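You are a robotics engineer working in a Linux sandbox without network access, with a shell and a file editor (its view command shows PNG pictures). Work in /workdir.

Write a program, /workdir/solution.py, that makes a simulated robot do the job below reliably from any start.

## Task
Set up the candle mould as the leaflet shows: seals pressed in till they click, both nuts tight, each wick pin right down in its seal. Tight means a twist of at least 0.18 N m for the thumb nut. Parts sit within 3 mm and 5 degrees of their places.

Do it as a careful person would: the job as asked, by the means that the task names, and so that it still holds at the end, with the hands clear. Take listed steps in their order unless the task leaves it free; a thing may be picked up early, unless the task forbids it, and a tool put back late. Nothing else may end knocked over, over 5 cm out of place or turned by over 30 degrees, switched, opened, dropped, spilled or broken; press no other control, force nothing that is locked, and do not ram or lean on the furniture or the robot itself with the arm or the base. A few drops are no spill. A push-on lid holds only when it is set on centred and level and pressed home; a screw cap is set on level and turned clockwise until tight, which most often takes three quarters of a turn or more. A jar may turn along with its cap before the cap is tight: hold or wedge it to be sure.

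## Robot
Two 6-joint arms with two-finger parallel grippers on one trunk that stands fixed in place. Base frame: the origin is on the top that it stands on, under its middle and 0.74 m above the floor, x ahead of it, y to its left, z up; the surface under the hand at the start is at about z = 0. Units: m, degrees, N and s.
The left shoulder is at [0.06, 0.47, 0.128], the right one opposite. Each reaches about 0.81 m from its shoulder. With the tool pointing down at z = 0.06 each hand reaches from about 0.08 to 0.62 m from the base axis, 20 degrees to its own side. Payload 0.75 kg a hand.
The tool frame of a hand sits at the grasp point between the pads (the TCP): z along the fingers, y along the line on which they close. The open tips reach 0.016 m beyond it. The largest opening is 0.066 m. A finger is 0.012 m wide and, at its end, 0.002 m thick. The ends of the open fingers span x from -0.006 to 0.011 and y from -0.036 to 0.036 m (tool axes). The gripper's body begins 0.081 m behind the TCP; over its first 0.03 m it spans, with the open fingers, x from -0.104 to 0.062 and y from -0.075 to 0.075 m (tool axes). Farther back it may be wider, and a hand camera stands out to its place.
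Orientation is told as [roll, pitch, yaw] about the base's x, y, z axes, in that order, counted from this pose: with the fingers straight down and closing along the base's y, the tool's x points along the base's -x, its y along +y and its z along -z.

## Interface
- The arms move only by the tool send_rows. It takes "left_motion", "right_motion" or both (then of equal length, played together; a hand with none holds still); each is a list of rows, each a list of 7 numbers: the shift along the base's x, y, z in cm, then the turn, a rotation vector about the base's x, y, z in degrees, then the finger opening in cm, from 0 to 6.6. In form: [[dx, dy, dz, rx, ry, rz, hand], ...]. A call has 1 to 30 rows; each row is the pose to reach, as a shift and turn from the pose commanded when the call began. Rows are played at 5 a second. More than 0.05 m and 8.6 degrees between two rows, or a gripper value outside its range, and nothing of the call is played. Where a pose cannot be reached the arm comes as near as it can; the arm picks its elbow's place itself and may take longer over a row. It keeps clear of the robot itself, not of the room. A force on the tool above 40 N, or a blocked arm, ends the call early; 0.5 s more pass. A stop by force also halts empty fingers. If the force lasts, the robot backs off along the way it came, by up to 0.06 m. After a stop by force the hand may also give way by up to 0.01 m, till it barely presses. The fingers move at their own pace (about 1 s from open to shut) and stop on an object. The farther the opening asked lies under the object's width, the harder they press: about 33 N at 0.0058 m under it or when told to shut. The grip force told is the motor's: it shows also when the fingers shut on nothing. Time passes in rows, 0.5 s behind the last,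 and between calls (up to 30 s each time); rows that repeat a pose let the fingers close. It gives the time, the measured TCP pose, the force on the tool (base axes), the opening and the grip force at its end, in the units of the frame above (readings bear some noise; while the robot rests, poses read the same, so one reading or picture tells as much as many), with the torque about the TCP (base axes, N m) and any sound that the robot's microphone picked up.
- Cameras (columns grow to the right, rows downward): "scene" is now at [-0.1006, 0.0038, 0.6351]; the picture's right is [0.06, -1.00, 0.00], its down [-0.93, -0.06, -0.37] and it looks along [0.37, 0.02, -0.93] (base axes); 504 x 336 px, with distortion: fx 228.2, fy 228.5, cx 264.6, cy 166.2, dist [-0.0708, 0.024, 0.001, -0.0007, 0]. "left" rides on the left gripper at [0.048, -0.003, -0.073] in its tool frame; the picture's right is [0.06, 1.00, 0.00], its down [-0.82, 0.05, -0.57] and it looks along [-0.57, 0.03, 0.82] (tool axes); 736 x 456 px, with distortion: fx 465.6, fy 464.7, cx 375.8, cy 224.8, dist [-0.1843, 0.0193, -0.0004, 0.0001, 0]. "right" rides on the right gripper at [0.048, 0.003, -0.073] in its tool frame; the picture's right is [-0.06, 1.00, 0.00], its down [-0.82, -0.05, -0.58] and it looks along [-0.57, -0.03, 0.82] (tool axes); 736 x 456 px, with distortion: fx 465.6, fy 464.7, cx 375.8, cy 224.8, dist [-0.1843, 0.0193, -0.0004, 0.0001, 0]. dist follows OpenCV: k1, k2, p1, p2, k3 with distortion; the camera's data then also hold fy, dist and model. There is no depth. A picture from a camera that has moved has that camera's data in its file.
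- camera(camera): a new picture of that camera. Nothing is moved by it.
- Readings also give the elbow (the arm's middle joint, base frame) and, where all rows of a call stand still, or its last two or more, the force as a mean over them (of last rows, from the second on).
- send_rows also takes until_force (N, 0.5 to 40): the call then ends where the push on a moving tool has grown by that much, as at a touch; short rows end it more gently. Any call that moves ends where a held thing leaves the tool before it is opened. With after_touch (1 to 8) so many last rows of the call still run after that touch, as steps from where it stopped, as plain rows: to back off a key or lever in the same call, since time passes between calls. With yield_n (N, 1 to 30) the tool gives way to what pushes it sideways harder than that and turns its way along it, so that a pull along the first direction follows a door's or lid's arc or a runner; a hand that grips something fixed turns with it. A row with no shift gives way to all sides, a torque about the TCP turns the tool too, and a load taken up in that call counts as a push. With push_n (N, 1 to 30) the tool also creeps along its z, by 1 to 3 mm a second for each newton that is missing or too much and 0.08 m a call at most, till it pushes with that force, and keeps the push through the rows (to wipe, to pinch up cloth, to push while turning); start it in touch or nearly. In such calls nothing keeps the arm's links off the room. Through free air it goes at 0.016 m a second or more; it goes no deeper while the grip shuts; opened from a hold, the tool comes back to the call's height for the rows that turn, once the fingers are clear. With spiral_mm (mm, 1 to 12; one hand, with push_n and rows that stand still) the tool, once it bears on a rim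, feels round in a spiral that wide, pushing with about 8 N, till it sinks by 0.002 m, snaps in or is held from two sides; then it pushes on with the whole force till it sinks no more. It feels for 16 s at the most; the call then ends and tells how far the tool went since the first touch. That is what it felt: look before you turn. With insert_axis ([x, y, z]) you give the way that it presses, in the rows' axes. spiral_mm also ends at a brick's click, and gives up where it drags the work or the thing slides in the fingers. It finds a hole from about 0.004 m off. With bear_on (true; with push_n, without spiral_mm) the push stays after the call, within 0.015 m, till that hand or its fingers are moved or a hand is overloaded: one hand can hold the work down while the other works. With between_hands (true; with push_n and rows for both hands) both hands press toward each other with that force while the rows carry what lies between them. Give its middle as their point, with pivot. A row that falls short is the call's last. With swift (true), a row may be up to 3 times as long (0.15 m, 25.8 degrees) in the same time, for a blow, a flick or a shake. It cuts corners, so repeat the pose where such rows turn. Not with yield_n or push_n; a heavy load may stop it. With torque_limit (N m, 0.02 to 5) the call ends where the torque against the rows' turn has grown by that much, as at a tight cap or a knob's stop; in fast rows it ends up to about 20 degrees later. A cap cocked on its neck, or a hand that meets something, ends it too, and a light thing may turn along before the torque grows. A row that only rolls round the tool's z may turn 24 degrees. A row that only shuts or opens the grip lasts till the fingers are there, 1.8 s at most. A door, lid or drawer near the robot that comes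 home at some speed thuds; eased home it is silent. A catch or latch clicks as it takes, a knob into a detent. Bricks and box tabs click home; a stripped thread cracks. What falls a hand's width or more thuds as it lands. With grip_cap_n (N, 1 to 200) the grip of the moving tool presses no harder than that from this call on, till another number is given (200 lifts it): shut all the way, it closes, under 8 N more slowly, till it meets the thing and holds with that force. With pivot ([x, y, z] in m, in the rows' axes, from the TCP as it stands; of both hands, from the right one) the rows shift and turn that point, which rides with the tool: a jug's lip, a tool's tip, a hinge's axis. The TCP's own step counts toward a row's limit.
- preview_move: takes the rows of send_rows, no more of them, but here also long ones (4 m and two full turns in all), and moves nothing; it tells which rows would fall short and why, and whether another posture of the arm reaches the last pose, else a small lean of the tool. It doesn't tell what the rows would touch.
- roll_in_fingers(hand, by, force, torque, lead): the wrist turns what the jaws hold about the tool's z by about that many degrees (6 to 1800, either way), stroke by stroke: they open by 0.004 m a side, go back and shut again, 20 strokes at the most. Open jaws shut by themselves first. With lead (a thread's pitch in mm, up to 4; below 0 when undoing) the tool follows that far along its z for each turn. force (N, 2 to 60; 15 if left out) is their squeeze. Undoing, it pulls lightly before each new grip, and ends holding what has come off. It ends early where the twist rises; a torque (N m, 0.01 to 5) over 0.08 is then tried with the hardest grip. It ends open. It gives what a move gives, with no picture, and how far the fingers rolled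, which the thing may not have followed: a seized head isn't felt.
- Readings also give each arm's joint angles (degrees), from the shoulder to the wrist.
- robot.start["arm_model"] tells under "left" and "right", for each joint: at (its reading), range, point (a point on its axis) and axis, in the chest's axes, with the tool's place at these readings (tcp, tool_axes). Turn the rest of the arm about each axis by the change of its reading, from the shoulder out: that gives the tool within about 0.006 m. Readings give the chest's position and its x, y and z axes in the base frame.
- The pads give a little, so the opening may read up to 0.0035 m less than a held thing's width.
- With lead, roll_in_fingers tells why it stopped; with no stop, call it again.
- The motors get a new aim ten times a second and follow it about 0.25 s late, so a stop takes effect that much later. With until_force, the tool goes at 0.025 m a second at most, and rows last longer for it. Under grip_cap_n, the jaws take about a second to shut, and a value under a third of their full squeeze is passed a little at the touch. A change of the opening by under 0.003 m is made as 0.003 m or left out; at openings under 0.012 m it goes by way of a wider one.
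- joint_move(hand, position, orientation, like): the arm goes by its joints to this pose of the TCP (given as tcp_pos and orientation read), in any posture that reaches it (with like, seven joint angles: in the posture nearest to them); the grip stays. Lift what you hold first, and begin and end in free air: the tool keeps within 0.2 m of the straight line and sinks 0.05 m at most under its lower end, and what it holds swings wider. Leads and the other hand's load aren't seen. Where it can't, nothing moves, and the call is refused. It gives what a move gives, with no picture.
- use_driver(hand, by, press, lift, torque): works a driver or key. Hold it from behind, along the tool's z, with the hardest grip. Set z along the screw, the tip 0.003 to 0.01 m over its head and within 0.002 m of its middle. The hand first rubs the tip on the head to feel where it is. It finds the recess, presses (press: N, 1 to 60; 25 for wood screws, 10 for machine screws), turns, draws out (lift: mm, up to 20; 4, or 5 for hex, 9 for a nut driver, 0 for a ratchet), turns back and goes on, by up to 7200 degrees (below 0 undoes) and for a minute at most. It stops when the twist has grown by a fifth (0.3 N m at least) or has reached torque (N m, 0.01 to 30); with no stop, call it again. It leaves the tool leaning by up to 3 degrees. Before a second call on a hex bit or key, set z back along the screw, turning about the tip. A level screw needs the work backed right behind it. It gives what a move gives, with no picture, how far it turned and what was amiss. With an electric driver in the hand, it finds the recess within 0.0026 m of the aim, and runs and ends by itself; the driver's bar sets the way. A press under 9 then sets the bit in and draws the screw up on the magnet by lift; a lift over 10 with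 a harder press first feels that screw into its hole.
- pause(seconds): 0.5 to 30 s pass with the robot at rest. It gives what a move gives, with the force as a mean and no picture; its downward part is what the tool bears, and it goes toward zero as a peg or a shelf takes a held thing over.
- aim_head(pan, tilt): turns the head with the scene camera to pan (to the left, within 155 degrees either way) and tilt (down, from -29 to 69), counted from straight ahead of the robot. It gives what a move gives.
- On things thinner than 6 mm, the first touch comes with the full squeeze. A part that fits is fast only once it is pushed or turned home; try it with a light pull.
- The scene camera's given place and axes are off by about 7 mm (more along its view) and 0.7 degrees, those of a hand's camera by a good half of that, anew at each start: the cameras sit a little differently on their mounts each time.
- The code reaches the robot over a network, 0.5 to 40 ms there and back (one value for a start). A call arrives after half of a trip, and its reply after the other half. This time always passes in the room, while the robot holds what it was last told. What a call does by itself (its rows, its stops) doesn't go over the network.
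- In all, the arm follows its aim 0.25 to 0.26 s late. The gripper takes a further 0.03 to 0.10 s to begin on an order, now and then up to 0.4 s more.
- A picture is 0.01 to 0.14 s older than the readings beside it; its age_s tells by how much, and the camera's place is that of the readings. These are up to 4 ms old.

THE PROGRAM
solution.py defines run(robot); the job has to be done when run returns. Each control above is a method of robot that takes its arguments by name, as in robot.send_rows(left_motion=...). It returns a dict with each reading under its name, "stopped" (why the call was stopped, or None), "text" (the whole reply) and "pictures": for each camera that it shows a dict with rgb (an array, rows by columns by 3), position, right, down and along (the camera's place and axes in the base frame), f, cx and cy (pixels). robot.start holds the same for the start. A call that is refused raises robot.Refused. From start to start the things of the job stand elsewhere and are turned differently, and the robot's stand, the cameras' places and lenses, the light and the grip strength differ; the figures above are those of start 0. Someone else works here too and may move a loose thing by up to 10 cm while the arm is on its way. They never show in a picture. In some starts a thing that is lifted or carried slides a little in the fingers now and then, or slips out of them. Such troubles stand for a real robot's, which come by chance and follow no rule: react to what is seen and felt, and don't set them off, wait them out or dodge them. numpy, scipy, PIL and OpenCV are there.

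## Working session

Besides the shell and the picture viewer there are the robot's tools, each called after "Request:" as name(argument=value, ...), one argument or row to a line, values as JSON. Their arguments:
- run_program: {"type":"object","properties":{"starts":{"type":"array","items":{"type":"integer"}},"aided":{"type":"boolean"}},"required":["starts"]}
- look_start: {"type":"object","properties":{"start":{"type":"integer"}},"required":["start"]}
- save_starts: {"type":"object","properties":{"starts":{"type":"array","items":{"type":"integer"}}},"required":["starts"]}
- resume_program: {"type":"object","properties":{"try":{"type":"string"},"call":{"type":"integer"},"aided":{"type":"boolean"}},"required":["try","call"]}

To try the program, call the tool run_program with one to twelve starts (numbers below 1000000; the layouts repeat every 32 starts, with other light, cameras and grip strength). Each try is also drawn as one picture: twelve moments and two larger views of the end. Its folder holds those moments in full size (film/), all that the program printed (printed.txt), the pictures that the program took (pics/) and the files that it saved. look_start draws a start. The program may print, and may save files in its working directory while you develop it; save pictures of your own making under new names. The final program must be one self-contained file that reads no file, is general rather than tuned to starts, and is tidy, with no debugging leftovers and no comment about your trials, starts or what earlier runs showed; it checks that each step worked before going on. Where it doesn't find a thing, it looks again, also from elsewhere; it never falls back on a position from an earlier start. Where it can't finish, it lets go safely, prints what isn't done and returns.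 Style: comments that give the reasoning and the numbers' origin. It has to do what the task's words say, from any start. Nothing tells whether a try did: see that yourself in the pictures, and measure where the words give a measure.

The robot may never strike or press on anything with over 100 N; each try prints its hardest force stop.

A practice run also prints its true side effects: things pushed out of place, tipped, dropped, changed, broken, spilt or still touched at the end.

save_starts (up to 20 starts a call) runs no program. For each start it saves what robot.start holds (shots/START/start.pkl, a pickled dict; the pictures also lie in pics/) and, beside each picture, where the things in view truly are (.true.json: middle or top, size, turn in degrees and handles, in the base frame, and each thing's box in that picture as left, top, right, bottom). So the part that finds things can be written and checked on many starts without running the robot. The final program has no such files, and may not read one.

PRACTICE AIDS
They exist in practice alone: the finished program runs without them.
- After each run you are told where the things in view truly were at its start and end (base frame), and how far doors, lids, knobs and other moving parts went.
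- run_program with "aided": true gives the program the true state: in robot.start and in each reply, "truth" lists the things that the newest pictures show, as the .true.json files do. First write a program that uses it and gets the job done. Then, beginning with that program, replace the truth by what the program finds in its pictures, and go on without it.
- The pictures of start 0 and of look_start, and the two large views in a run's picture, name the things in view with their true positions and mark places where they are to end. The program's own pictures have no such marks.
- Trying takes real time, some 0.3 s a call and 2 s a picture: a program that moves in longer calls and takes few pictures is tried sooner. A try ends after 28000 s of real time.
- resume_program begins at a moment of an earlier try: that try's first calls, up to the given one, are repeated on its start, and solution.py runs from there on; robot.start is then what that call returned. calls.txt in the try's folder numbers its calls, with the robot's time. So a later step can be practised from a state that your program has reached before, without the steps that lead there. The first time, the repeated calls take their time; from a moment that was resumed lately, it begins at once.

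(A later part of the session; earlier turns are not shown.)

```bash
cd /workdir && cat src/m5_see.py src/m6_eyes.py
```

```text
# ---------------------------------------------------------------------------
# Pictures
# ---------------------------------------------------------------------------

def ramp(x, a, b):
    return np.clip((x - a) / (b - a), 0, 1)


def colour_cues(image):
    """Maps from 0 to 255 of how red, green, ... each pixel is. Hues are log ratios of the
    channels, which shading leaves alone, and the wooden top sets the white balance."""
    red, green, blue = cv2.split(np.log(image + 5))
    warm, cool = red - green, blue - green
    wood = ((warm > 0.1) & (warm < 0.6) & (cool < -0.25) & (cool > -0.9) & (green > 4))[::4, ::4]
    if wood.mean() > 0.1:
        warm += 0.26 - np.median(warm[::4, ::4][wood])
        cool -= 0.39 + np.median(cool[::4, ::4][wood])
    cues = {"red": ramp(warm, 0.45, 0.75),
            "green": ramp(warm, 0.08, -0.06) * ramp(cool, 0.25, 0.12),
            "blue": ramp(cool, -0.05, 0.2) * ramp(warm, 0, -0.12),
            "yellow": ramp(cool, -0.58, -0.85) * ramp(warm, 0.75, 0.55),
            "white": ramp(cool, -0.32, -0.2) * ramp(warm, -0.05, 0.03) * ramp(green, 4, 4.4),
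            "dark": ramp((red + green + blue) / 3, 5.6, 1.6)}
    return {name: np.uint8(cue * 255) for name, cue in cues.items()}


class View:
    """A picture with the camera's pose; `depth` tells where the robot itself is in the way."""

    def __init__(self, picture, at, slack=5 * MM):
        """slack is how far off its place the view may show a thing."""
        self.pose, self.slack, self.dist = at, slack, picture["dist"]
        self.rgb = picture["rgb"]  # DEV
        self.focal = np.array([picture["f"], picture["fy"]])
        self.centre = np.array([picture["cx"], picture["cy"]])
        image = cv2.GaussianBlur(np.float32(picture["rgb"]), (0, 0), 0.8)
        self.size = np.array(image.shape[1::-1])
        self.depth = np.full(image.shape[:2], 255, np.uint8)       # centimetres
        self.cues = {**colour_cues(image), "any": image}

    def depths(self, P):
        return (P - self.pose[:3, 3]) @ self.pose[:3, 2]

    def sharpness(self, P):
        """How much the view counts at these points: fully from 1.2 pixels a millimetre on, and
        less where it grazes the table."""
        ray = self.pose[:3, 3] - P
        distance = np.linalg.norm(ray, axis=-1)
        return np.float32(np.minimum(self.focal[0] / 1200 / distance, 1) * ramp(ray[..., 2] / distance, 0.1, 0.8))

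    def project(self, P):
        L = apply(inverse(self.pose), P)
        z = np.maximum(L[..., 2], 1e-4)
        x, y = L[..., 0] / z, L[..., 1] / z
        k1, k2, p1, p2, _ = self.dist
        r = np.minimum(x * x + y * y, 2)          # the lens model holds no farther out
        g = 1 + k1 * r + k2 * r * r
        return np.stack([x * g + 2 * p1 * x * y + p2 * (r + 2 * x * x),
                         y * g + 2 * p2 * x * y + p1 * (r + 2 * y * y)], -1) * self.focal + self.centre

    @staticmethod
    def sample(image, uv, how=cv2.INTER_LINEAR):
        """uv has the shape (rows, columns, 2)."""
        return np.float32(cv2.remap(image, np.float32(uv), None, how, borderMode=cv2.BORDER_REPLICATE))

    def block(self, polygon, depth=0.0, grow=0):
        layer = np.full_like(self.depth, 255)
        corners, level = np.int32(np.clip(polygon, -9000, 9000)), int(depth * 100)
        cv2.fillPoly(layer, [corners], level)
        cv2.polylines(layer, [corners], True, level, 2 * grow + 1)
        np.minimum(self.depth, layer, out=self.depth)

    def block_balls(self, balls):
        depths = self.depths(balls[:, :3])
        for k in np.argsort(-depths):
            uv = self.project(balls[k, :3])
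            if depths[k] > 0.05 and np.abs(uv - self.centre).max() < 600:
                radius = int(self.focal[0] * balls[k, 3] / depths[k]) + 1
                cv2.circle(self.depth, np.int32(uv).tolist(), radius, int(depths[k] * 100), -1)

    def shows(self, P, others=()):
        """Which points are in the picture and hidden neither by the robot nor by other parts."""
        uv, z = self.project(P), self.depths(P)
        seen = (z > 0.03) & ((uv > 4) & (uv < self.size - 5)).all(1)
        column, row = np.int32(uv[seen]).T
        seen[seen] = self.depth[row, column] > 100 * z[seen]
        seen[seen] = ~hidden(P[seen], self.pose[:3, 3], others)
        return seen

    def contrast(self, cue, inner, outer):
        """From 0 to 1: how much stronger the cue is at the inner pixels than at the outer."""
        image = self.cues["dark" if cue == "shade" else cue]
        a, b = self.sample(image, inner), self.sample(image, outer)
        if cue == "any":
            return np.minimum(10 * np.abs(a - b).sum(-1) / ((a + b).sum(-1) + 30), 1)
        return np.clip((a - b) / {"dark": 25, "shade": 8}.get(cue, 150), 0, 1)


# ---------------------------------------------------------------------------
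# The edges by which a part is known. An edge is a cue and an array of rows: a point, the
# edge's direction there, and a point on the side where the cue is strong.
# ---------------------------------------------------------------------------

def edge_rows(P, direction, inner):
    return np.hstack(np.broadcast_arrays(P, direction, inner))


def circle(r, z, x=0.0, outside=False):
    P, out = Cylinder(r, z, z, x).loop()
    return edge_rows(P + z * UP, np.cross(UP, out), P + z * UP + out * (MM if outside else -MM))


def flanks(rod, eye):
    """The two straight sides of a cylinder's outline."""
    d = eye[:2] - (rod.x, 0)
    half = np.arccos(min(rod.r / norm(d), 1))
    z = np.linspace(rod.z0 + MM, rod.z1 - MM, min(int((rod.z1 - rod.z0) / (2.5 * MM)), 16))
    axis = np.outer(z, UP) + (rod.x, 0, 0)
    return np.vstack([edge_rows(axis + about_z(np.arctan2(d[1], d[0]) + a)[:, 0] * rod.r, UP, axis)
                      for a in (half, -half)])


def outline(solid, eye):
    """Where a solid's silhouette runs: between a face that is seen and one that is not."""
    P, out = solid.loop()
    facing = ((eye - P) * out).sum(1) > 0
    inner = P.mean(0) + UP * (solid.z0 + solid.z1) / 2
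    rows = [edge_rows(P + z * UP, np.cross(UP, out), inner)[facing != seen]
            for z, seen in ((solid.z1, eye[2] > solid.z1), (solid.z0, eye[2] < solid.z0))]
    return np.vstack(rows + ([flanks(solid, eye)] if isinstance(solid, Cylinder) else []))


def crease(solid, z, eye):
    """The upper edge of the sides that are well in view; shading alone marks it."""
    P, out = solid.loop()
    return edge_rows(P + z * UP, np.cross(UP, out), P.mean(0))[((eye - P) * out).sum(1) > 0.2 * norm(eye)][::2]


def seen_through(rows, r, z, x, eye):
    """The rows whose sight lines pass through a level circle."""
    through = rows[:, :2] + (eye[:2] - rows[:, :2]) * (z - rows[:, 2:3]) / (eye[2] - rows[:, 2:3])
    return rows[np.linalg.norm(through - (x, 0), axis=1) < r]


def bore(r, z0, z1, x, eye):
    """The outline of what is seen through a hole in a plate."""
    return np.vstack([seen_through(circle(r, z, x, outside=True), r, other, x, eye) for z, other in ((z0, z1), (z1, z0))])


def clear_of(rows, solids, eye, beyond=0.0, grow=0.5 * MM):
    """The rows whose sight lines, drawn on `beyond` the edge, meet none of the solids."""
    for solid in solids:
        rows = rows[~solid.hides(rows[:, :3] + beyond * (rows[:, :3] - eye), eye, grow)]
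    return rows


def joint_outline(solids, eye):
    """The silhouette of several solids together."""
    return np.vstack([clear_of(outline(s, eye), [o for o in solids if o is not s], eye, 1, 0) for s in solids])


def edges_of(part, eye):
    """The edges that an eye, given in the part's frame, sees of it. The sizes are those of the
    edges as they show, bevels included, fitted to pictures from all sides."""
    above = bool(eye[2] > part.height)
    if part.kind == "base":
        slab, posts = Box((-115, 115), (-40, 40), (2, 19), 8), part.solids[1:]
        sockets = np.vstack([circle(r + 1.8 * MM, 18.1 * MM, x) for r, x in zip(TUBE_R, SOCKET_X)])
        return [("green", clear_of(outline(slab, eye), posts, eye, 1, 1.5 * MM)),
                ("any", clear_of(crease(slab, 19.6 * MM, eye), posts, eye, 0, 1.5 * MM)),
                ("shade", clear_of(sockets, posts, eye, 0, 1.5 * MM)),
                ("any", np.vstack([flanks(Cylinder(3.9 * MM, 0.03, 0.149, post.x), eye) for post in posts]))]
    if part.kind == "seal":
        flange, plug = Cylinder(part.r + MM, 0, 15.3 * MM), Cylinder(part.r - 2.3 * MM, 15 * MM, 24.3 * MM)
        crown, funnel = Cylinder(part.r - 4.4 * MM, 24 * MM, part.height), part.r - 5.3 * MM
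        hole = seen_through(circle(1.8 * MM, 18.3 * MM), funnel - MM, part.height, 0, eye)
        shading = [crease(flange, 15.2 * MM, eye), circle(funnel, 26.6 * MM)[::2]] * (norm(eye) < 0.2)
        return [("red", joint_outline([flange, plug, crown], eye))] + above * [("dark", hole)] + [("any", rows) for rows in shading]
    if part.kind == "tube":
        # Polished steel mirrors its surroundings: only the rim stands out, and the inside is
        # dark only while the lower end is shut.
        # From farther than 0.2 m the rim's outer edge blurs into the inner, and its glare
        # narrows the opening by half a pixel.
        distance = norm(eye - part.height * UP)
        glare = 1.4 * MM * distance
        rim = [("any" if part.held or part.placed else "dark", circle(part.r - 1.45 * MM - glare, part.height))]
        rim += (distance < 0.2) * [("any", circle(part.r, part.height))]
        return above * rim + part.held * [("any", outline(part.solids[0], eye)[::2])]
    if part.kind == "pan":
        walls = [Box((-111, 111), y, (0, 22)) for y in ((-29, -26), (26, 29))]
        walls += [Box(x, (-29, 29), (0, 22)) for x in ((-111, -84), (84, 111))]
        holes = np.vstack([bore(r - 2.33 * MM, 4 * MM, 7.8 * MM, x, eye) for r, x in zip(TUBE_R, SOCKET_X)])
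        wells = [Box(x, (-26, 26), (0, 0)).loop() for x in ((-108, -87.5), (-85, 85), (87.5, 108))]
        rim = np.vstack([edge_rows(P, np.cross(UP, out), P - MM * out) for P, out in wells])
        return [("blue", outline(Box((-111, 111), (-28.85, 28.85), (0, 21)), eye)),
                ("any", clear_of(holes, walls, eye)[::1 + 3 * part.placed])] + (above and norm(eye) < 0.4) * [("shade", carried(rim[::2], pose(p=21.6 * MM * UP)))]
    if part.kind == "bridge":
        holes = [circle(1.9 * MM, 12.8 * MM, x) for x in SOCKET_X]
        holes += [circle(4.3 * MM, 14 * MM, x) for x in (-POST_X, POST_X) if not part.placed]
        return [("yellow", outline(part.solids[0], eye))] + above * [("dark", np.vstack(holes))]
    if part.kind == "nut":
        # The brass top may glint white, or stand against the yellow bridge.
        knurl = outline(Cylinder(13.3 * MM, 5.5 * MM, part.height), eye)
        return [("yellow", knurl[::2]), ("any", knurl[1::2]), ("any", circle(13.2 * MM, part.height)[::2]),
                ("any" if part.held or part.placed else "dark", circle(4 * MM, part.height))]
    if part.kind == "pin":
        head = [Cylinder(6.75 * MM, 114 * MM, 130 * MM), Cylinder(5.1 * MM, 130 * MM, part.height)]
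        # The shaft is a mirror. Its blunt end shows plainly only against the dark inside of the pan.
        tip = circle(1.3 * MM, 0, outside=True)
        tip = np.repeat(tip[tip[:, :2] @ eye[:2] > 0.2 * MM * norm(eye[:2])], 3, axis=0)
        shaft = flanks(Cylinder(1.5 * MM, 4 * MM, 110 * MM), eye)
        return [("dark", joint_outline(head, eye))] + part.held * [("any", clear_of(shaft, head, eye)), ("dark", tip)]
    t = np.linspace(0, 1, 24)[:, None]
    corners = np.array([(-0.21, 0, 0.15), (-0.21, 0, 0), (0.21, 0, 0), (0.21, 0, 0.15)])
    return [("white", np.vstack([edge_rows(a + t * (b - a), b - a, (0, 0, 0.1)) for a, b in zip(corners, corners[1:])]))]


def carried(rows, M):
    return np.hstack([apply(M, rows[:, :3]), rows[:, 3:6] @ M[:3, :3].T, apply(M, rows[:, 6:])])


def edges_in(view, parts, others):
    """The edges of some parts that the view shows, in the base frame, and what share they are
    of those that it would show with nothing in the way."""
    found, total = [], 1e-9
    for part in parts:
        rest = [p for p in others if p is not part]
        for cue, rows in edges_of(part, apply(inverse(part.pose), view.pose[:3, 3])):
            total += len(rows)
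            rows = carried(rows, part.pose @ np.diag([1, part.squash, 1, 1]))
            rows = rows[view.shows(rows[:, :3], rest)]
            if len(rows):
                found.append((cue, rows))
    return found, sum(len(rows) for _, rows in found) / total


# ---------------------------------------------------------------------------
# Fitting edges to a picture
# ---------------------------------------------------------------------------

class Fit:
    """Moves edges as one body till they lie on the picture's. The motion is a twist in `frame`:
    first searched for over +-spread, then refined under a prior of +-sigma. Afterwards `motion`
    is that motion in the base frame, `support` the share of the edges that the picture bears
    out (`supports` edge by edge) and `information` the inverse covariance of the twist."""

    def __init__(self, view, edges, frame, sigma, spread, reaches=(4, 3, 2, 2)):
        self.view, self.frame, self.count = view, frame, sum(len(rows) for _, rows in edges)
        self.x, self.support, self.information = np.zeros(6), 0.0, np.zeros((6, 6))
        self.supports = []
        if self.count >= 8:
            self.rows = carried(np.vstack([rows for _, rows in edges]), inverse(frame))
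            ends = np.cumsum([0] + [len(rows) for _, rows in edges])
            self.groups = [(cue, slice(a, b)) for (cue, _), a, b in zip(edges, ends, ends[1:])]
            self.search(np.array(spread, float))
            for reach in reaches:
                self.refine(np.array(sigma), reach)
            uv, normal, _ = self.lay()
            borne = self.contrast(uv[:, None], normal[:, None], 1.8)[:, 0] * self.snug
            self.support, self.supports = borne.mean(), [borne[rows].mean() for _, rows in self.groups]
        self.motion = frame @ twist(self.x) @ inverse(frame)

    def lay(self):
        """The edge points' pixels, their outward normals, and pixel motion per unit of twist."""
        at = lambda P, x: self.view.project(apply(self.frame @ twist(x), P))
        P = self.rows[:, :3]
        uv = at(P, self.x)
        along = at(P + 1e-5 * self.rows[:, 3:6], self.x) - uv
        normal = along[:, ::-1] * (1, -1) / (np.linalg.norm(along, axis=1, keepdims=True) + 1e-15)
        inward = at(P + 0.01 * (self.rows[:, 6:] - P), self.x) - uv
        normal *= np.where((normal * inward).sum(1) > 0, -1, 1)[:, None]
        return uv, normal, np.stack([at(P, self.x + d) - uv for d in 1e-6 * np.eye(6)], -1) / 1e-6

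    def contrast(self, uv, normal, width):
        return np.vstack([self.view.contrast(cue, uv[rows] - width * normal[rows], uv[rows] + width * normal[rows])
                          for cue, rows in self.groups])

    def search(self, spread):
        """Tries a grid of twists, as fine as 1500 tries allow, then finer ones round the best."""
        while spread.any():
            uv, normal, J = self.lay()
            pixels = spread * np.sqrt((J ** 2).sum(1).mean(0))
            width = 1.5
            while np.prod(2 * np.ceil(pixels / width) + 1) > 1500:
                width *= 1.2
            steps = np.ceil(pixels / width).astype(int)
            grid = np.array(list(itertools.product(*[np.arange(-n, n + 1) / max(n, 1) for n in steps])))
            score = self.contrast(uv[:, None] + (J @ (grid * spread).T).transpose(0, 2, 1), normal[:, None], width).mean(0)
            self.x = self.x + spread * grid[np.argmax(score - 0.01 * (grid ** 2).sum(1))]
            spread = np.minimum(1.5 * spread / np.maximum(steps, 1), 0.7 * spread) * (width > 2)

    def refine(self, sigma, reach):
        """Each point looks `reach` pixels along its normal for the steepest change of colour
        that has the right cue; the twist is then solved for with outliers weighted down."""
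        uv, normal, J = self.lay()
        J = (J * normal[:, :, None]).sum(1)
        t = np.arange(-reach - 1, reach + 1.1, 0.5)
        line = uv[:, None] + t[:, None] * normal[:, None]
        profile = sum(self.view.sample(self.view.cues["any"], line + k * normal[:, None, ::-1] * (1, -1)) for k in (-1, 0, 1)) / 3
        slope = np.linalg.norm(profile[:, 2:] - profile[:, :-2], axis=2)
        before, peak, after = slope[:, :-2], slope[:, 1:-1], slope[:, 2:]
        cue = 0.1 + 0.9 * self.contrast(line[:, 2:-2], normal[:, None], 1.8)
        merit = ((peak >= before) & (peak > after)) * np.sqrt(peak) * cue * np.exp(-(t[2:-2] / reach) ** 2)
        best = np.arange(len(uv)), merit.argmax(1)
        a, b, c = before[best], peak[best], after[best]
        offset = t[2:-2][best[1]] + np.clip(0.25 * (a - c) / (a - 2 * b + c - 1e-6), -0.5, 0.5)
        trust = (merit[best] > 0) * np.minimum(b / 5, 1) * np.sqrt(cue[best])
        step = np.zeros(6)
        for _ in range(4):
            w = trust / (1 + ((offset - J @ step) / (0.3 * reach)) ** 2)      # per square pixel
            self.information = J.T @ (J * w[:, None])
            step = np.linalg.solve(self.information + np.diag(sigma ** -2.0),
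                                   J.T @ (w * offset) - self.x / sigma ** 2)
        self.x = self.x + step
        # Real edges lie within half a pixel and 0.2 mm of the model's.
        play = 0.5 + 0.2 * MM * self.view.focal[0] / norm(apply(self.frame, self.rows[:, :3].mean(0)) - self.view.pose[:3, 3])
        self.snug = (merit[best] > 0) * np.exp(-0.5 * ((offset - J @ step) / play) ** 2)
        self.found, self.normal, self.w, self.left = uv + offset[:, None] * normal, normal, w, offset - J @ step  # DEV
# ---------------------------------------------------------------------------
# Cameras and calibration
# ---------------------------------------------------------------------------

# The hand cameras' usual places on the tool, averaged over many start readings.
MOUNT = {"left": twist(np.array([0.0481, -0.0028, -0.075, -0.4902, -0.4614, 1.4596])),
         "right": twist(np.array([0.0481, 0.0029, -0.075, -0.4691, -0.4979, 1.5744]))}
MOUNT_SIGMA = np.array([2.5 * MM, 2.5 * MM, 4.5 * MM] + [0.3 * DEG] * 3)
# Corners of the +y finger as its own camera sees them (tool frame, y from the pad): from the
# root along the inner edge, across the tip and back along the outer edge.
FINGER_CORNERS = MM * np.array([(-21.3, 5.47, -39.88), (-1.34, -0.02, 15.67), (6.47, -0.03, 15.55),
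                                (9.68, 5.08, 9.45), (19.15, 24.86, -37.28)])


def finger_corners(opening):
    return [(FINGER_CORNERS + (0, opening / 2, 0)) * (1, side, 1) for side in (1, -1)]


def finger_edges(opening):
    rows = []
    for c in finger_corners(opening):
        for a, b, t in ((c[1], c[0], np.linspace(0.06, 0.98, 24)), (c[1], c[2], np.linspace(0.15, 0.85, 8)),
                        (c[3], c[4], np.linspace(0.06, 0.98, 24))):
            rows.append(edge_rows(a + t[:, None] * (b - a), b - a, c.mean(0)))
    return np.vstack(rows)


def hide_fingers(view, tool, opening):
    for c, side in zip(finger_corners(opening), (1, -1)):
        uv = view.project(apply(tool, c))
        # Behind the outer edge the finger's carriage runs on to the picture's border.
        view.block(np.vstack([uv[:-1], uv[-1] + (0, -12), uv[-1] + (900 * side, -100), (uv[0, 0] + 900 * side, 2000),
                              uv[0] + 5 * (uv[0] - uv[1])]), grow=5)


def arm_balls(arm):
    """The arm and its gripper as overlapping balls; the first ten are its foot."""
    points, _, tool = skeleton(arm.shoulder, arm.q())
    chain = [(points[0] * (1, 1, 0.1), 0.1), (points[0], 0.06), (points[2], 0.06), (points[4], 0.045),
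             (apply(tool, (-0.015, 0, -0.1)), 0.095), (tool[:3, 3], 0.04)]
    return np.vstack([np.linspace(np.r_[a, r], np.r_[b, s], 10) for (a, r), (b, s) in zip(chain, chain[1:])])


POLE = np.linspace((-0.01, 0, 0.01, 0.04), (-0.09, 0, 0.55, 0.025), 25)


class Sighting:
    """The base as fitted in one picture of a hand camera."""

    def __init__(self, arm, q_read, in_camera, fit):
        self.arm, self.q_read, self.in_camera, self.support = arm, q_read, in_camera, fit.support
        # What the model of the arm leaves unexplained is about 0.3 mm and 0.06 degrees.
        jitter = np.diag([0.3 * MM] * 3 + [0.06 * DEG] * 3) ** 2
        self.information = np.linalg.inv(np.linalg.inv(fit.information + np.eye(6)) + jitter)
        self.misfit = 0.0


def carry_twist(M):
    """Turns a small twist in the frame M into one in the outer frame."""
    R = M[:3, :3]
    return np.block([[R, np.cross(M[:3, 3], R.T).T], [0 * R, R]])


def calibrate(arms, sightings, base):
    """The hands lie off their readings as if each joint had a fixed offset and each shoulder
    sat a little askew. Finds these errors and the cameras' mounts so that all sightings show
    the base in one place, level on the top, and returns that place. The spreads of the errors
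    are those seen over many calibrations."""
    offset_prior = np.diag((np.array([1, 0.5, 0.5, 2.5, 1.5, 2.5]) * DEG) ** -2)
    shoulder_prior = np.diag(np.array([5 * MM, 4 * MM, 3 * MM, 0.35 * DEG, 0.3 * DEG, 1e-5]) ** -2)
    base_prior = np.diag(np.array([0.1, 0.1, 0.2 * MM, 0.02 * DEG, 0.02 * DEG, 1]) ** -2)
    for _ in range(8):
        priors = [(base_prior, untwist(inverse(upright(*base[:2, 3], yaw_of(base))) @ base))]
        for arm in arms:
            priors += [(offset_prior, arm.offset), (shoulder_prior, untwist(inverse(arm.nominal) @ arm.shoulder)),
                       (arm.mount_information, untwist(inverse(arm.mount_by_fingers) @ arm.mount))]
        H, g = block_diag(*[W for W, _ in priors]), np.concatenate([W @ x for W, x in priors])
        for s in sightings:
            arm, q = s.arm, s.q_read + s.arm.offset
            camera = inverse(base) @ arm.tool(q) @ arm.mount
            miss = untwist(camera @ s.in_camera)
            J, first = np.zeros((6, len(g))), 6 + 18 * arms.index(arm)
            J[:, :6] = -np.eye(6)
            J[:, first:first + 18] = np.hstack([jacobian(inverse(base) @ arm.shoulder, q, np.zeros(3)),
                                                carry_twist(inverse(base) @ arm.shoulder), carry_twist(camera)])
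            s.misfit = np.sqrt(miss @ s.information @ miss / 6)
            weighted = J.T @ s.information / (1 + (s.misfit / 2) ** 2)
            H, g = H + weighted @ J, g + weighted @ miss
        step = -np.linalg.solve(H, g).reshape(-1, 6)
        base = base @ twist(step[0])
        for arm, (joints, shoulder, mount) in zip(arms, step[1:].reshape(-1, 3, 6)):
            arm.offset = arm.offset + joints
            arm.shoulder, arm.mount = arm.shoulder @ twist(shoulder), arm.mount @ twist(mount)
    return base


def fit_mount(arm, pictures):
    """Places a hand camera by the open fingers in its pictures."""
    tries = []
    for picture, opening in pictures:
        view = View(picture, MOUNT[arm.hand])
        rows = finger_edges(opening)
        tries.append(Fit(view, [("dark", rows[view.shows(rows[:, :3])])], view.pose, MOUNT_SIGMA,
                         (8 * MM, 8 * MM, 14 * MM, 0, 0, 0)))
    best = max(tries, key=lambda fit: fit.support)
    good = best.support > 0.5
    # The fingers moving one way in the camera's frame is the camera moving the other.
    arm.mount = arm.mount_by_fingers = MOUNT[arm.hand] @ inverse(twist(best.x * good))
    arm.mount_information = best.information * good + np.diag(MOUNT_SIGMA ** -2)
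    return best
```

```bash
cd /workdir && cat src/m7_search.py src/m8_bench.py
```

```text
# ---------------------------------------------------------------------------
# Finding things on the table
# ---------------------------------------------------------------------------

CELL = 2.5 * MM
TABLE = np.stack(np.meshgrid(np.arange(-0.12, 0.72, CELL), np.arange(-0.66, 0.66, CELL), [0.0],
                             indexing="ij"), -1)[:, :, 0]
# The cue that a thing fills its footprint with, and the height at which it does.
MARK = {"base": ("green", 16 * MM), "leaflet": ("white", 0), "seal": ("red", 15 * MM),
        "tube": ("dark", 75 * MM), "pan": ("blue", 12 * MM), "bridge": ("yellow", 10 * MM),
        "nut": ("yellow", 12 * MM), "pin": ("dark", 127 * MM)}
# How things stand, where it isn't flat on the table: the pins in their block, the leaflet leaning.
STANCE = {"pin": pose(p=(0, 0, 5 * MM)), "leaflet": pose(about_x(-30 * DEG))}


def plan_view(views, cue, height, screens):
    """A cue from 0 to 1 on a level plane, averaged over the views; and how well each cell is seen."""
    total, weight = np.zeros((2, *TABLE.shape[:2]), np.float32)
    for view in views:
        P = TABLE + height * UP
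        seen = np.float32(view.shows(P.reshape(-1, 3), screens).reshape(P.shape[:2]))
        value = view.sample(view.cues[cue], view.project(P)) / 255
        if cue == "dark":
            # Exposure differs from picture to picture, so darkness counts against the surroundings.
            around = cv2.blur(value * seen, (31, 31)) / (cv2.blur(seen, (31, 31)) + 1e-3)
            value = np.clip((value - around) / 0.12, 0, 1)
        seen *= view.sharpness(P)
        total, weight = total + seen * value, weight + seen
    return total / (weight + 1e-6), weight


def candidates(part, stance, marks, seen, area, count):
    """The poses at which the part's footprint is best filled and its surroundings empty."""
    solid = part.solids[-1 if part.kind == "pin" else 0]
    shape, yaws = apply(stance, solid.corners()), np.arange(-180, 0, 4) * DEG
    if part.kind == "leaflet":
        # Only its lower margin lies on the table, and it faces the robot.
        shape, yaws = Box((-210, 210), (0, 20), (0, 0)).corners(), np.arange(-125, -54, 3) * DEG
    half = int(np.linalg.norm(shape[:, :2], axis=1).max() / CELL) + 5
    marks = np.where(seen > 0, marks, 0.2).astype(np.float32)
    best, best_yaw = np.full(marks.shape, -1.0), np.zeros(marks.shape)
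    for yaw in [0] if part.round and tilt_of(stance) < 0.1 else yaws:
        inside = np.zeros((2 * half + 1,) * 2, np.float32)
        cells = (shape @ about_z(yaw).T)[:, 1::-1] / CELL + half
        cv2.fillConvexPoly(inside, cv2.convexHull(np.int32(cells * 16)), 1, shift=4)
        band = cv2.dilate(inside, cv2.getStructuringElement(cv2.MORPH_ELLIPSE, (7, 7))) - inside
        match = cv2.filter2D(marks, -1, inside / inside.sum() - band / band.sum())
        best, best_yaw = np.maximum(best, match), np.where(match > best, yaw, best_yaw)
    found, best = [], best * area
    for _ in range(count):
        i, j = np.unravel_index(best.argmax(), best.shape)
        if best[i, j] > 0.15:
            found.append(upright(*TABLE[i, j, :2], best_yaw[i, j]))
        cv2.circle(best, (int(j), int(i)), min(half, 14), -1, -1)
    return found


def appraise(part, at, views, others):
    """Slides the part over the table, from `at` to where the four best views show it. Returns how
    well they bear it out (0 to 1), how much they count together, and the pose."""
    trial = copy.copy(part)
    trial.pose, others = at, [p for p in others if p is not part]
    looks = []
    for view in views:
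        if view.shows(apply(at, part.corners)).any():
            edges, share = edges_in(view, [trial], others)
            looks += [(share ** 2 * float(view.sharpness(trial.middle())), view, edges)] * (share > 0.3)
    if not looks:
        return 0.0, 0.0, at
    looks = sorted(looks, key=lambda look: -look[0])[:4]
    frame = upright(*trial.middle()[:2], yaw_of(at))
    turning = 0.0 if part.round and tilt_of(at) < 0.1 else 3 * DEG
    fits = []
    for _, view, edges in looks:
        spread = np.array([view.slack, view.slack, 0, 0, 0, turning])
        fits.append(Fit(view, edges, frame, spread + 1e-5, spread))
    weight, support = np.array([look[0] for look in looks]), np.array([fit.support for fit in fits])
    x = np.average([fit.x for fit in fits], axis=0, weights=weight * support ** 4 + 1e-9)
    return weight @ support / (weight.sum() + 0.01), weight.sum(), frame @ twist(x) @ inverse(frame) @ at


def overlap(a, b):
    """Whether two parts would stand in each other."""
    def pierces(p, q):
        P = apply(inverse(q.pose) @ p.pose, p.balls[:, :3])
        return any(solid.contains(P, -1.5 * MM).any() for solid in q.solids)
    return norm(a.middle() - b.middle()) < 10 * MM or pierces(a, b) or pierces(b, a)


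def search(wanted, views, known, area, proof):
    """Gives the wanted parts, all of one kind, the poses within `area` that the views bear out
    best. A find needs views that count `proof` together. Parts that aren't found keep the
    pose None; likely places that want a closer look are returned."""
    kind = wanted[0].kind
    stance, screens = STANCE.get(kind, np.eye(4)), [p for p in known if p.kind == "leaflet"]
    marks, seen = plan_view(views, *MARK[kind], screens)
    offers, hints, known = [], [], list(known)
    for part in {part.size: part for part in wanted}.values():
        for spot in candidates(part, stance, marks, seen, area, {"tube": 10, "pin": 14, "nut": 8}.get(kind, 4)):
            # Pan and bridge look alike from either end but for their holes. The base is laid
            # out, and the leaflet faces the robot, with x to the robot's right.
            for flip in (0, np.pi) if kind in ("pan", "bridge") else (0,):
                at = spot @ pose(about_z(flip)) @ stance
                if not any(norm(other.middle()[:2] - at[:2, 3]) < 12 * MM for other in known):
                    offers.append((*appraise(part, at, views, known), part.size))
    for support, weight, at, size in sorted(offers, key=lambda offer: -offer[0]):
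        part = next((p for p in wanted if p.size == size and p.pose is None), None)
        trial = copy.copy(wanted[0] if part is None else part)
        trial.pose = at
        free = not any(overlap(trial, other) for other in known)
        NOTE("offer", kind, size, support, weight, at, free)  # DEV
        if part is not None and free and support > (0.4 + 0.25 * proof if weight > proof else 0.3):
            if weight > proof:
                part.pose = at
                known.append(part)
            else:
                hints.append(trial.middle())
    return hints
# ---------------------------------------------------------------------------
# Knowing the table
# ---------------------------------------------------------------------------

# A true fit has a support of 0.6 to 0.9, a chance one about 0.3.
BORNE_OUT = 0.45
# The kinds in the order in which they are searched for: the plainest first.
KINDS = ("pan", "bridge", "seal", "pin", "tube", "nut")


def sizes(*values):
    """Three lengths in millimetres and three angles in degrees, as a twist."""
    return np.array(values) * ([MM] * 3 + [DEG] * 3)


def fit_parts(view, parts, others, frame, sigma, spread, reaches=(6, 4, 3, 2)):
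    """Fits parts as one body, leaving their poses as they are."""
    return Fit(view, edges_in(view, parts, others)[0], frame, sigma + 1e-6, spread, reaches)


class Bench:
    """The robot, and what it knows of the things on the table."""

    def __init__(self, robot):
        self.link = Link(robot)
        self.arms = [Arm(self.link, hand) for hand in SHOULDER]
        self.base, self.leaflet, self.block = Part("base"), Part("leaflet"), Part("block")
        self.kit = [Part(kind, size) for kind in ("seal", "tube") for size in range(3)]
        self.kit += [Part(kind) for kind in ("pan", "bridge", "nut", "nut", "pin", "pin", "pin")]
        self.head_mount, self.neighbours, self.area = np.eye(4), [], None

    def standing(self, *but):
        return [p for p in [self.base, self.leaflet, self.block] + self.kit
                if p.pose is not None and not p.held and p not in but]

    def mould(self, *but):
        return [p for p in self.standing(*but) if p is self.base or p.placed]

    def room(self, *but, beside=None):
        """A part that has not been found may stand anywhere."""
        floor = max([p.height + 5 * MM for p in self.kit if p.pose is None], default=0)
        other = [arm_balls(arm) for arm in self.arms if beside and arm is not beside]
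        return Room(self.standing(*but), self.neighbours + other, floor)

    # ----- getting about

    def drive(self, arm, goal):
        """Straight up out of a tight place, across, and straight down to the joint angles."""
        room, body = self.room(beside=arm), arm.body()
        out, down = room.way_up(arm, arm.q(), body), room.way_up(arm, goal, body)[::-1]
        # At half the pace the arm strays half as far.
        for pace in (1, 0.5):
            corners = room.route(arm, out[-1], down[0], body, MARGIN * pace)
            if corners:
                return arm.move(out[1:] + arm.spaced(corners, pace) + down[1:])
        raise Trouble(f"the {arm.hand} arm has no clear way")

    def park(self, arm):
        """Straight ahead of its shoulder the arm is clear of the other and of the head's view."""
        q = arm.reach(pose(FINGERS_DOWN, (0.3, SHOULDER[arm.hand][1], 0.32)))
        if np.abs(arm.q() - q).max() > 10 * DEG:
            self.drive(arm, q)

    def make_way_for(self, arm):
        for other in self.arms:
            if other is not arm:
                self.park(other)

    def go(self, arm, goal):
        self.make_way_for(arm)
        self.drive(arm, goal)

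    # ----- looking

    def picture(self, camera):
        return self.link.call("camera", camera=camera)["pictures"][camera]

    def look(self, arm):
        view = View(self.picture(arm.hand), arm.tool() @ arm.mount)
        view.block_balls(np.vstack([POLE] + [arm_balls(a)[:10 if a is arm else None] for a in self.arms]))
        hide_fingers(view, arm.tool(), arm.read("opening"))
        view.arm, view.q_read = arm, arm.q_read()
        NOTE("view", arm.hand, view.pose, arm.tool())  # DEV
        return view

    def overview(self):
        picture = self.picture("scene")
        axes = Rotation.from_matrix(np.array([picture[name] for name in ("right", "down", "along")]).T)
        view = View(picture, pose(axes.as_matrix(), picture["position"]) @ self.head_mount, 7 * MM)
        view.block_balls(np.vstack([POLE] + [arm_balls(arm) for arm in self.arms]))
        NOTE("view", "scene", view.pose, None)  # DEV
        return view

    def vantages(self, arm, target, distance, leans):
        """(joint angles, lean, camera place) from which the arm's camera sees the target a little
        above the middle of its picture, clear of the fingers."""
        room, found = self.room(), []
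        ease = np.array([4, 5, 15, 30, 10, 8]) * DEG
        for azimuth, lean in itertools.product(range(0, 360, 20), leans):
            R = leaning(azimuth * DEG, lean * DEG)
            tool = pose(R, target - apply(pose(R) @ arm.mount, distance * np.array([0, -0.15, 1])))
            q, eye = arm.reach(tool), apply(tool, arm.mount[:3, 3])
            if (q is not None and (leeway(arm.hand, q) > ease).all() and room.clearance(arm, q, Body(OPEN)) > 0.025
                    and not hidden(target[None], eye, [self.leaflet]).any()):
                found.append((q, lean, eye))
        return found

    def look_at(self, target, distance, leans, dislike=lambda lean, eye: 0):
        """Takes an empty hand to the vantage that is least disliked and least far to go."""
        options = [(dislike(lean, eye) + 0.3 * norm(q - arm.q()), arm, q)
                   for arm in self.arms if not arm.load for q, lean, eye in self.vantages(arm, target, distance, leans)]
        if not options:
            return None
        _, arm, q = min(options, key=lambda option: option[0])
        arm.opening = OPEN
        self.go(arm, q)
        return self.look(arm)

    # ----- the first survey

    def find_from_head(self, part):
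        """For the big things. The head is turned only if they don't show."""
        for arm in self.arms:
            self.park(arm)
        for pan, tilt in ((0, 58), (15, 50), (-15, 50), (0, 66)):
            self.link.call("aim_head", pan=pan, tilt=tilt)
            view, trial = self.overview(), Part(part.kind)
            view.slack = 12 * MM
            search([trial], [view], [], np.abs(TABLE[..., 1]) < 0.4, 0)
            if trial.pose is not None:
                return trial.pose
        raise Trouble(f"the {part.name} is not to be seen")

    def calibration_poses(self, arm):
        """Vantages on the base, each chosen to tell most about the errors that those before it
        leave open (the joints' offsets and the base's place)."""
        target = apply(self.base.pose, (0, 0, 0.03))
        options = [q for distance in (0.24, 0.3) for q, _, _ in self.vantages(arm, target, distance, range(-60, 21, 15))]
        noise = sizes(0.5, 0.5, 0.5, 0.15, 0.15, 0.15)[:, None]
        rows = [np.c_[jacobian(arm.shoulder, q, target), np.eye(6)[:, [0, 1, 5]]] / noise for q in options]
        known = np.diag(np.array([2 * DEG] * 6 + [0.01, 0.01, 2 * DEG]) ** -2)
        while options:
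            k = int(np.argmax([np.linalg.slogdet(known + J.T @ J)[1] for J in rows]))
            known = known + rows[k].T @ rows.pop(k)
            yield options.pop(k)

    def calibrate_on(self, views):
        """Fits the base in each view, first from afar (the hands may be 4 cm and 12 degrees off
        their readings), then closely. Returns the sightings that agree."""
        passes = ([(sizes(40, 40, 0, 0, 0, 12), (16, 12, 9)), (np.zeros(6), (12, 8, 6, 4))],
                  [(sizes(8, 8, 0, 0, 0, 2), (9, 6, 4, 3))], [(np.zeros(6), (4, 3, 2, 2))])
        for stages in passes:
            sightings = []
            for view in views:
                seen = copy.copy(self.base)
                for spread, reaches in stages:
                    fit = fit_parts(view, [seen], [], seen.pose, sizes(20, 20, 20, 3, 3, 3), spread, reaches)
                    seen.pose = fit.motion @ seen.pose
                if fit.count > 60:
                    sightings.append(Sighting(view.arm, view.q_read, inverse(view.pose) @ seen.pose, fit))
            self.base.pose = calibrate(self.arms, sightings, self.base.pose)
            for view in views:
                view.pose = view.arm.tool(view.q_read + view.arm.offset) @ view.arm.mount
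        NOTE("calibration", [(s.arm.hand, s.misfit, s.support) for s in sightings], [(a.offset, a.shoulder, a.mount) for a in self.arms], self.base.pose)  # DEV
        return [s for s in sightings if s.misfit < 2.5 and s.support > BORNE_OUT]

    def calibrate_arms(self):
        """Five good views an arm put the hands within about 0.5 mm and 0.15 degrees."""
        views, agreeing, poses = [], [], {arm: self.calibration_poses(arm) for arm in self.arms}
        for _ in range(4):
            lacking = {arm: 5 - sum(s.arm is arm for s in agreeing) for arm in self.arms}
            if max(lacking.values()) <= 0:
                return views
            for arm in self.arms:
                for q in itertools.islice(poses[arm], max(lacking[arm], 0)):
                    self.go(arm, q)
                    views.append(self.look(arm))
            agreeing = self.calibrate_on(views)
        if min(sum(s.arm is arm for s in agreeing) for arm in self.arms) < 4:
            raise Trouble("the views of the base do not agree")
        return views

    def survey(self):
        start = self.link.latest
        for arm in self.arms:
            arm.take_charge()
        for arm in self.arms:
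            self.park(arm)
            fit_mount(arm, [(start["pictures"][arm.hand], start[f"{arm.hand}_opening"]),
                            (self.picture(arm.hand), arm.read("opening"))])
        self.leaflet.pose = self.find_from_head(self.leaflet)
        self.base.pose = self.find_from_head(self.base)
        # The kit is laid out within half a metre of the base. Beyond that, on the right, stands
        # other work, which is kept clear of as a block 11 cm high.
        x, y = self.base.pose[:2, 3]
        self.area = (np.abs(TABLE[..., 0] - x) < 0.36) & (np.abs(TABLE[..., 1] - y) < 0.53)
        self.neighbours = [Box((-200, 300), (-800, -515), (0, 110)).balls(0.02) + (x, y, 0, 0)]
        views = self.calibrate_arms()

        # The base, now well known, shows how the head's camera sits on its mount.
        for arm in self.arms:
            self.park(arm)
        view = self.overview()
        fit = fit_parts(view, [self.base], [], view.pose, sizes(7, 7, 12, 0.7, 0.7, 0.7), sizes(25, 25, 0, 0, 0, 0))
        if fit.support > BORNE_OUT:
            self.head_mount = inverse(twist(fit.x))
            view.pose = view.pose @ self.head_mount
            self.leaflet.pose = appraise(self.leaflet, self.leaflet.pose, [view], [])[2]
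        self.find(self.kit, views + [view], self.area)

        # The pins' block is the colour of the table; it lies under them.
        pins = np.array([p.pose[:2, 3] for p in self.kit if p.kind == "pin"])
        along = np.linalg.svd(pins - pins.mean(0))[2][0]
        self.block.pose = upright(*pins.mean(0), np.arctan2(along[1], along[0]))

    # ----- finding things

    def blind_spot(self, views, area, visited):
        """The middle of the largest part of the area that no view shows well."""
        behind = apply(inverse(self.leaflet.pose), TABLE)
        area = area & ((behind[..., 1] < -0.02) | (np.abs(behind[..., 0]) > 0.22))
        for foot in (*SHOULDER.values(), (-0.12, 0)):
            area = area & (np.linalg.norm(TABLE[..., :2] - foot[:2], axis=2) > 0.13)
        lack = cv2.blur(area * np.exp(-2 * plan_view(views, "red", 0.04, [self.leaflet])[1]), (61, 61)) * area
        for spot in visited:
            lack *= np.linalg.norm(TABLE - spot * (1, 1, 0), axis=2) > 0.1
        return TABLE[np.unravel_index(lack.argmax(), lack.shape)] + 0.04 * UP

    def find(self, parts, views, area):
        """Searches the views, and looks at likely and ill-seen places till the parts are found."""
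        visited = []
        while True:
            hints = []
            for kind in KINDS:
                wanted = [p for p in parts if p.kind == kind and p.pose is None]
                if wanted:
                    hints += search(wanted, views, self.standing(), area, 0.5)
            missing = [p.name for p in parts if p.pose is None]
            NOTE("find", missing, hints, [(p.name, p.pose) for p in self.standing()])  # DEV
            if not missing:
                return
            if len(visited) == 14:
                raise Lost(f"not found: {', '.join(missing)}")
            hints = [h for h in hints if all(norm(h - spot) > 0.04 for spot in visited)]
            visited.append(hints[0] if hints else self.blind_spot(views, area, visited))
            # At a lean of -35 degrees the camera looks straight down.
            view = self.look_at(visited[-1], 0.36, range(-55, 6, 10), lambda lean, eye: abs(lean + 30) / 15)
            views = views + [view] * (view is not None)

    def find_again(self, part):
        """Only new pictures count for a thing that has been moved or dropped."""
        last, part.pose = (self.base if part.pose is None else part).middle(), None
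        for arm in self.arms:
            self.park(arm)
        views = [self.overview(), self.look_at(last * (1, 1, 0), 0.36, range(-55, 6, 10), lambda lean, eye: abs(lean + 30) / 15)]
        near = np.linalg.norm(TABLE[..., :2] - last[:2], axis=2) < 0.15
        self.find([part], [view for view in views if view], self.area | near)

    def shift_mould(self, motion):
        for part in self.mould():
            part.pose = motion @ part.pose

    def view_mould(self, but=None, apart_from=None):
        """Looks at the mould broadside from 0.26 m and brings its place up to date. Returns the view
        and how it shows the mould displaced, or None if it doesn't show it there."""
        def dislike(lean, eye):
            side = apply(inverse(self.base.pose), eye)
            again = 0 if apart_from is None else 3 * (norm(eye - apart_from.pose[:3, 3]) < 0.1)
            return abs(lean - 5) / 20 + 2 * abs(side[0]) / norm(side[:2]) + again

        height = max(p.pose[2, 3] + p.height * (p is not self.base) for p in self.mould())
        view = self.look_at(apply(self.base.pose, (0, 0, height / 2)), 0.26 + height / 3, range(-25, 26, 10), dislike)
        if view is None:
            raise Trouble("no hand can look at the mould")
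        fit = fit_parts(view, self.mould(but), self.standing(), self.base.pose, sizes(5, 5, 1, 0.1, 0.1, 3),
                        sizes(10, 10, 0, 0, 0, 4))
        NOTE("mould", fit.x, fit.support, fit.count)  # DEV
        if fit.support < BORNE_OUT:
            return view, None
        # A shift under a millimetre is more likely the arm's error than the mould's.
        share = 1 if norm(fit.x[:2]) + 0.1 * abs(fit.x[5]) > 1.2 * MM else 0.3
        moved = self.base.pose @ twist(share * fit.x * (1, 1, 0, 0, 0, 1)) @ inverse(self.base.pose)
        self.shift_mould(moved)
        return view, fit.motion @ inverse(moved)

    def find_mould(self):
        found = self.find_from_head(self.base)
        self.shift_mould(found @ inverse(self.base.pose))
        if self.view_mould()[1] is None:
            raise Trouble("the mould is not where the head's camera showed it")
```

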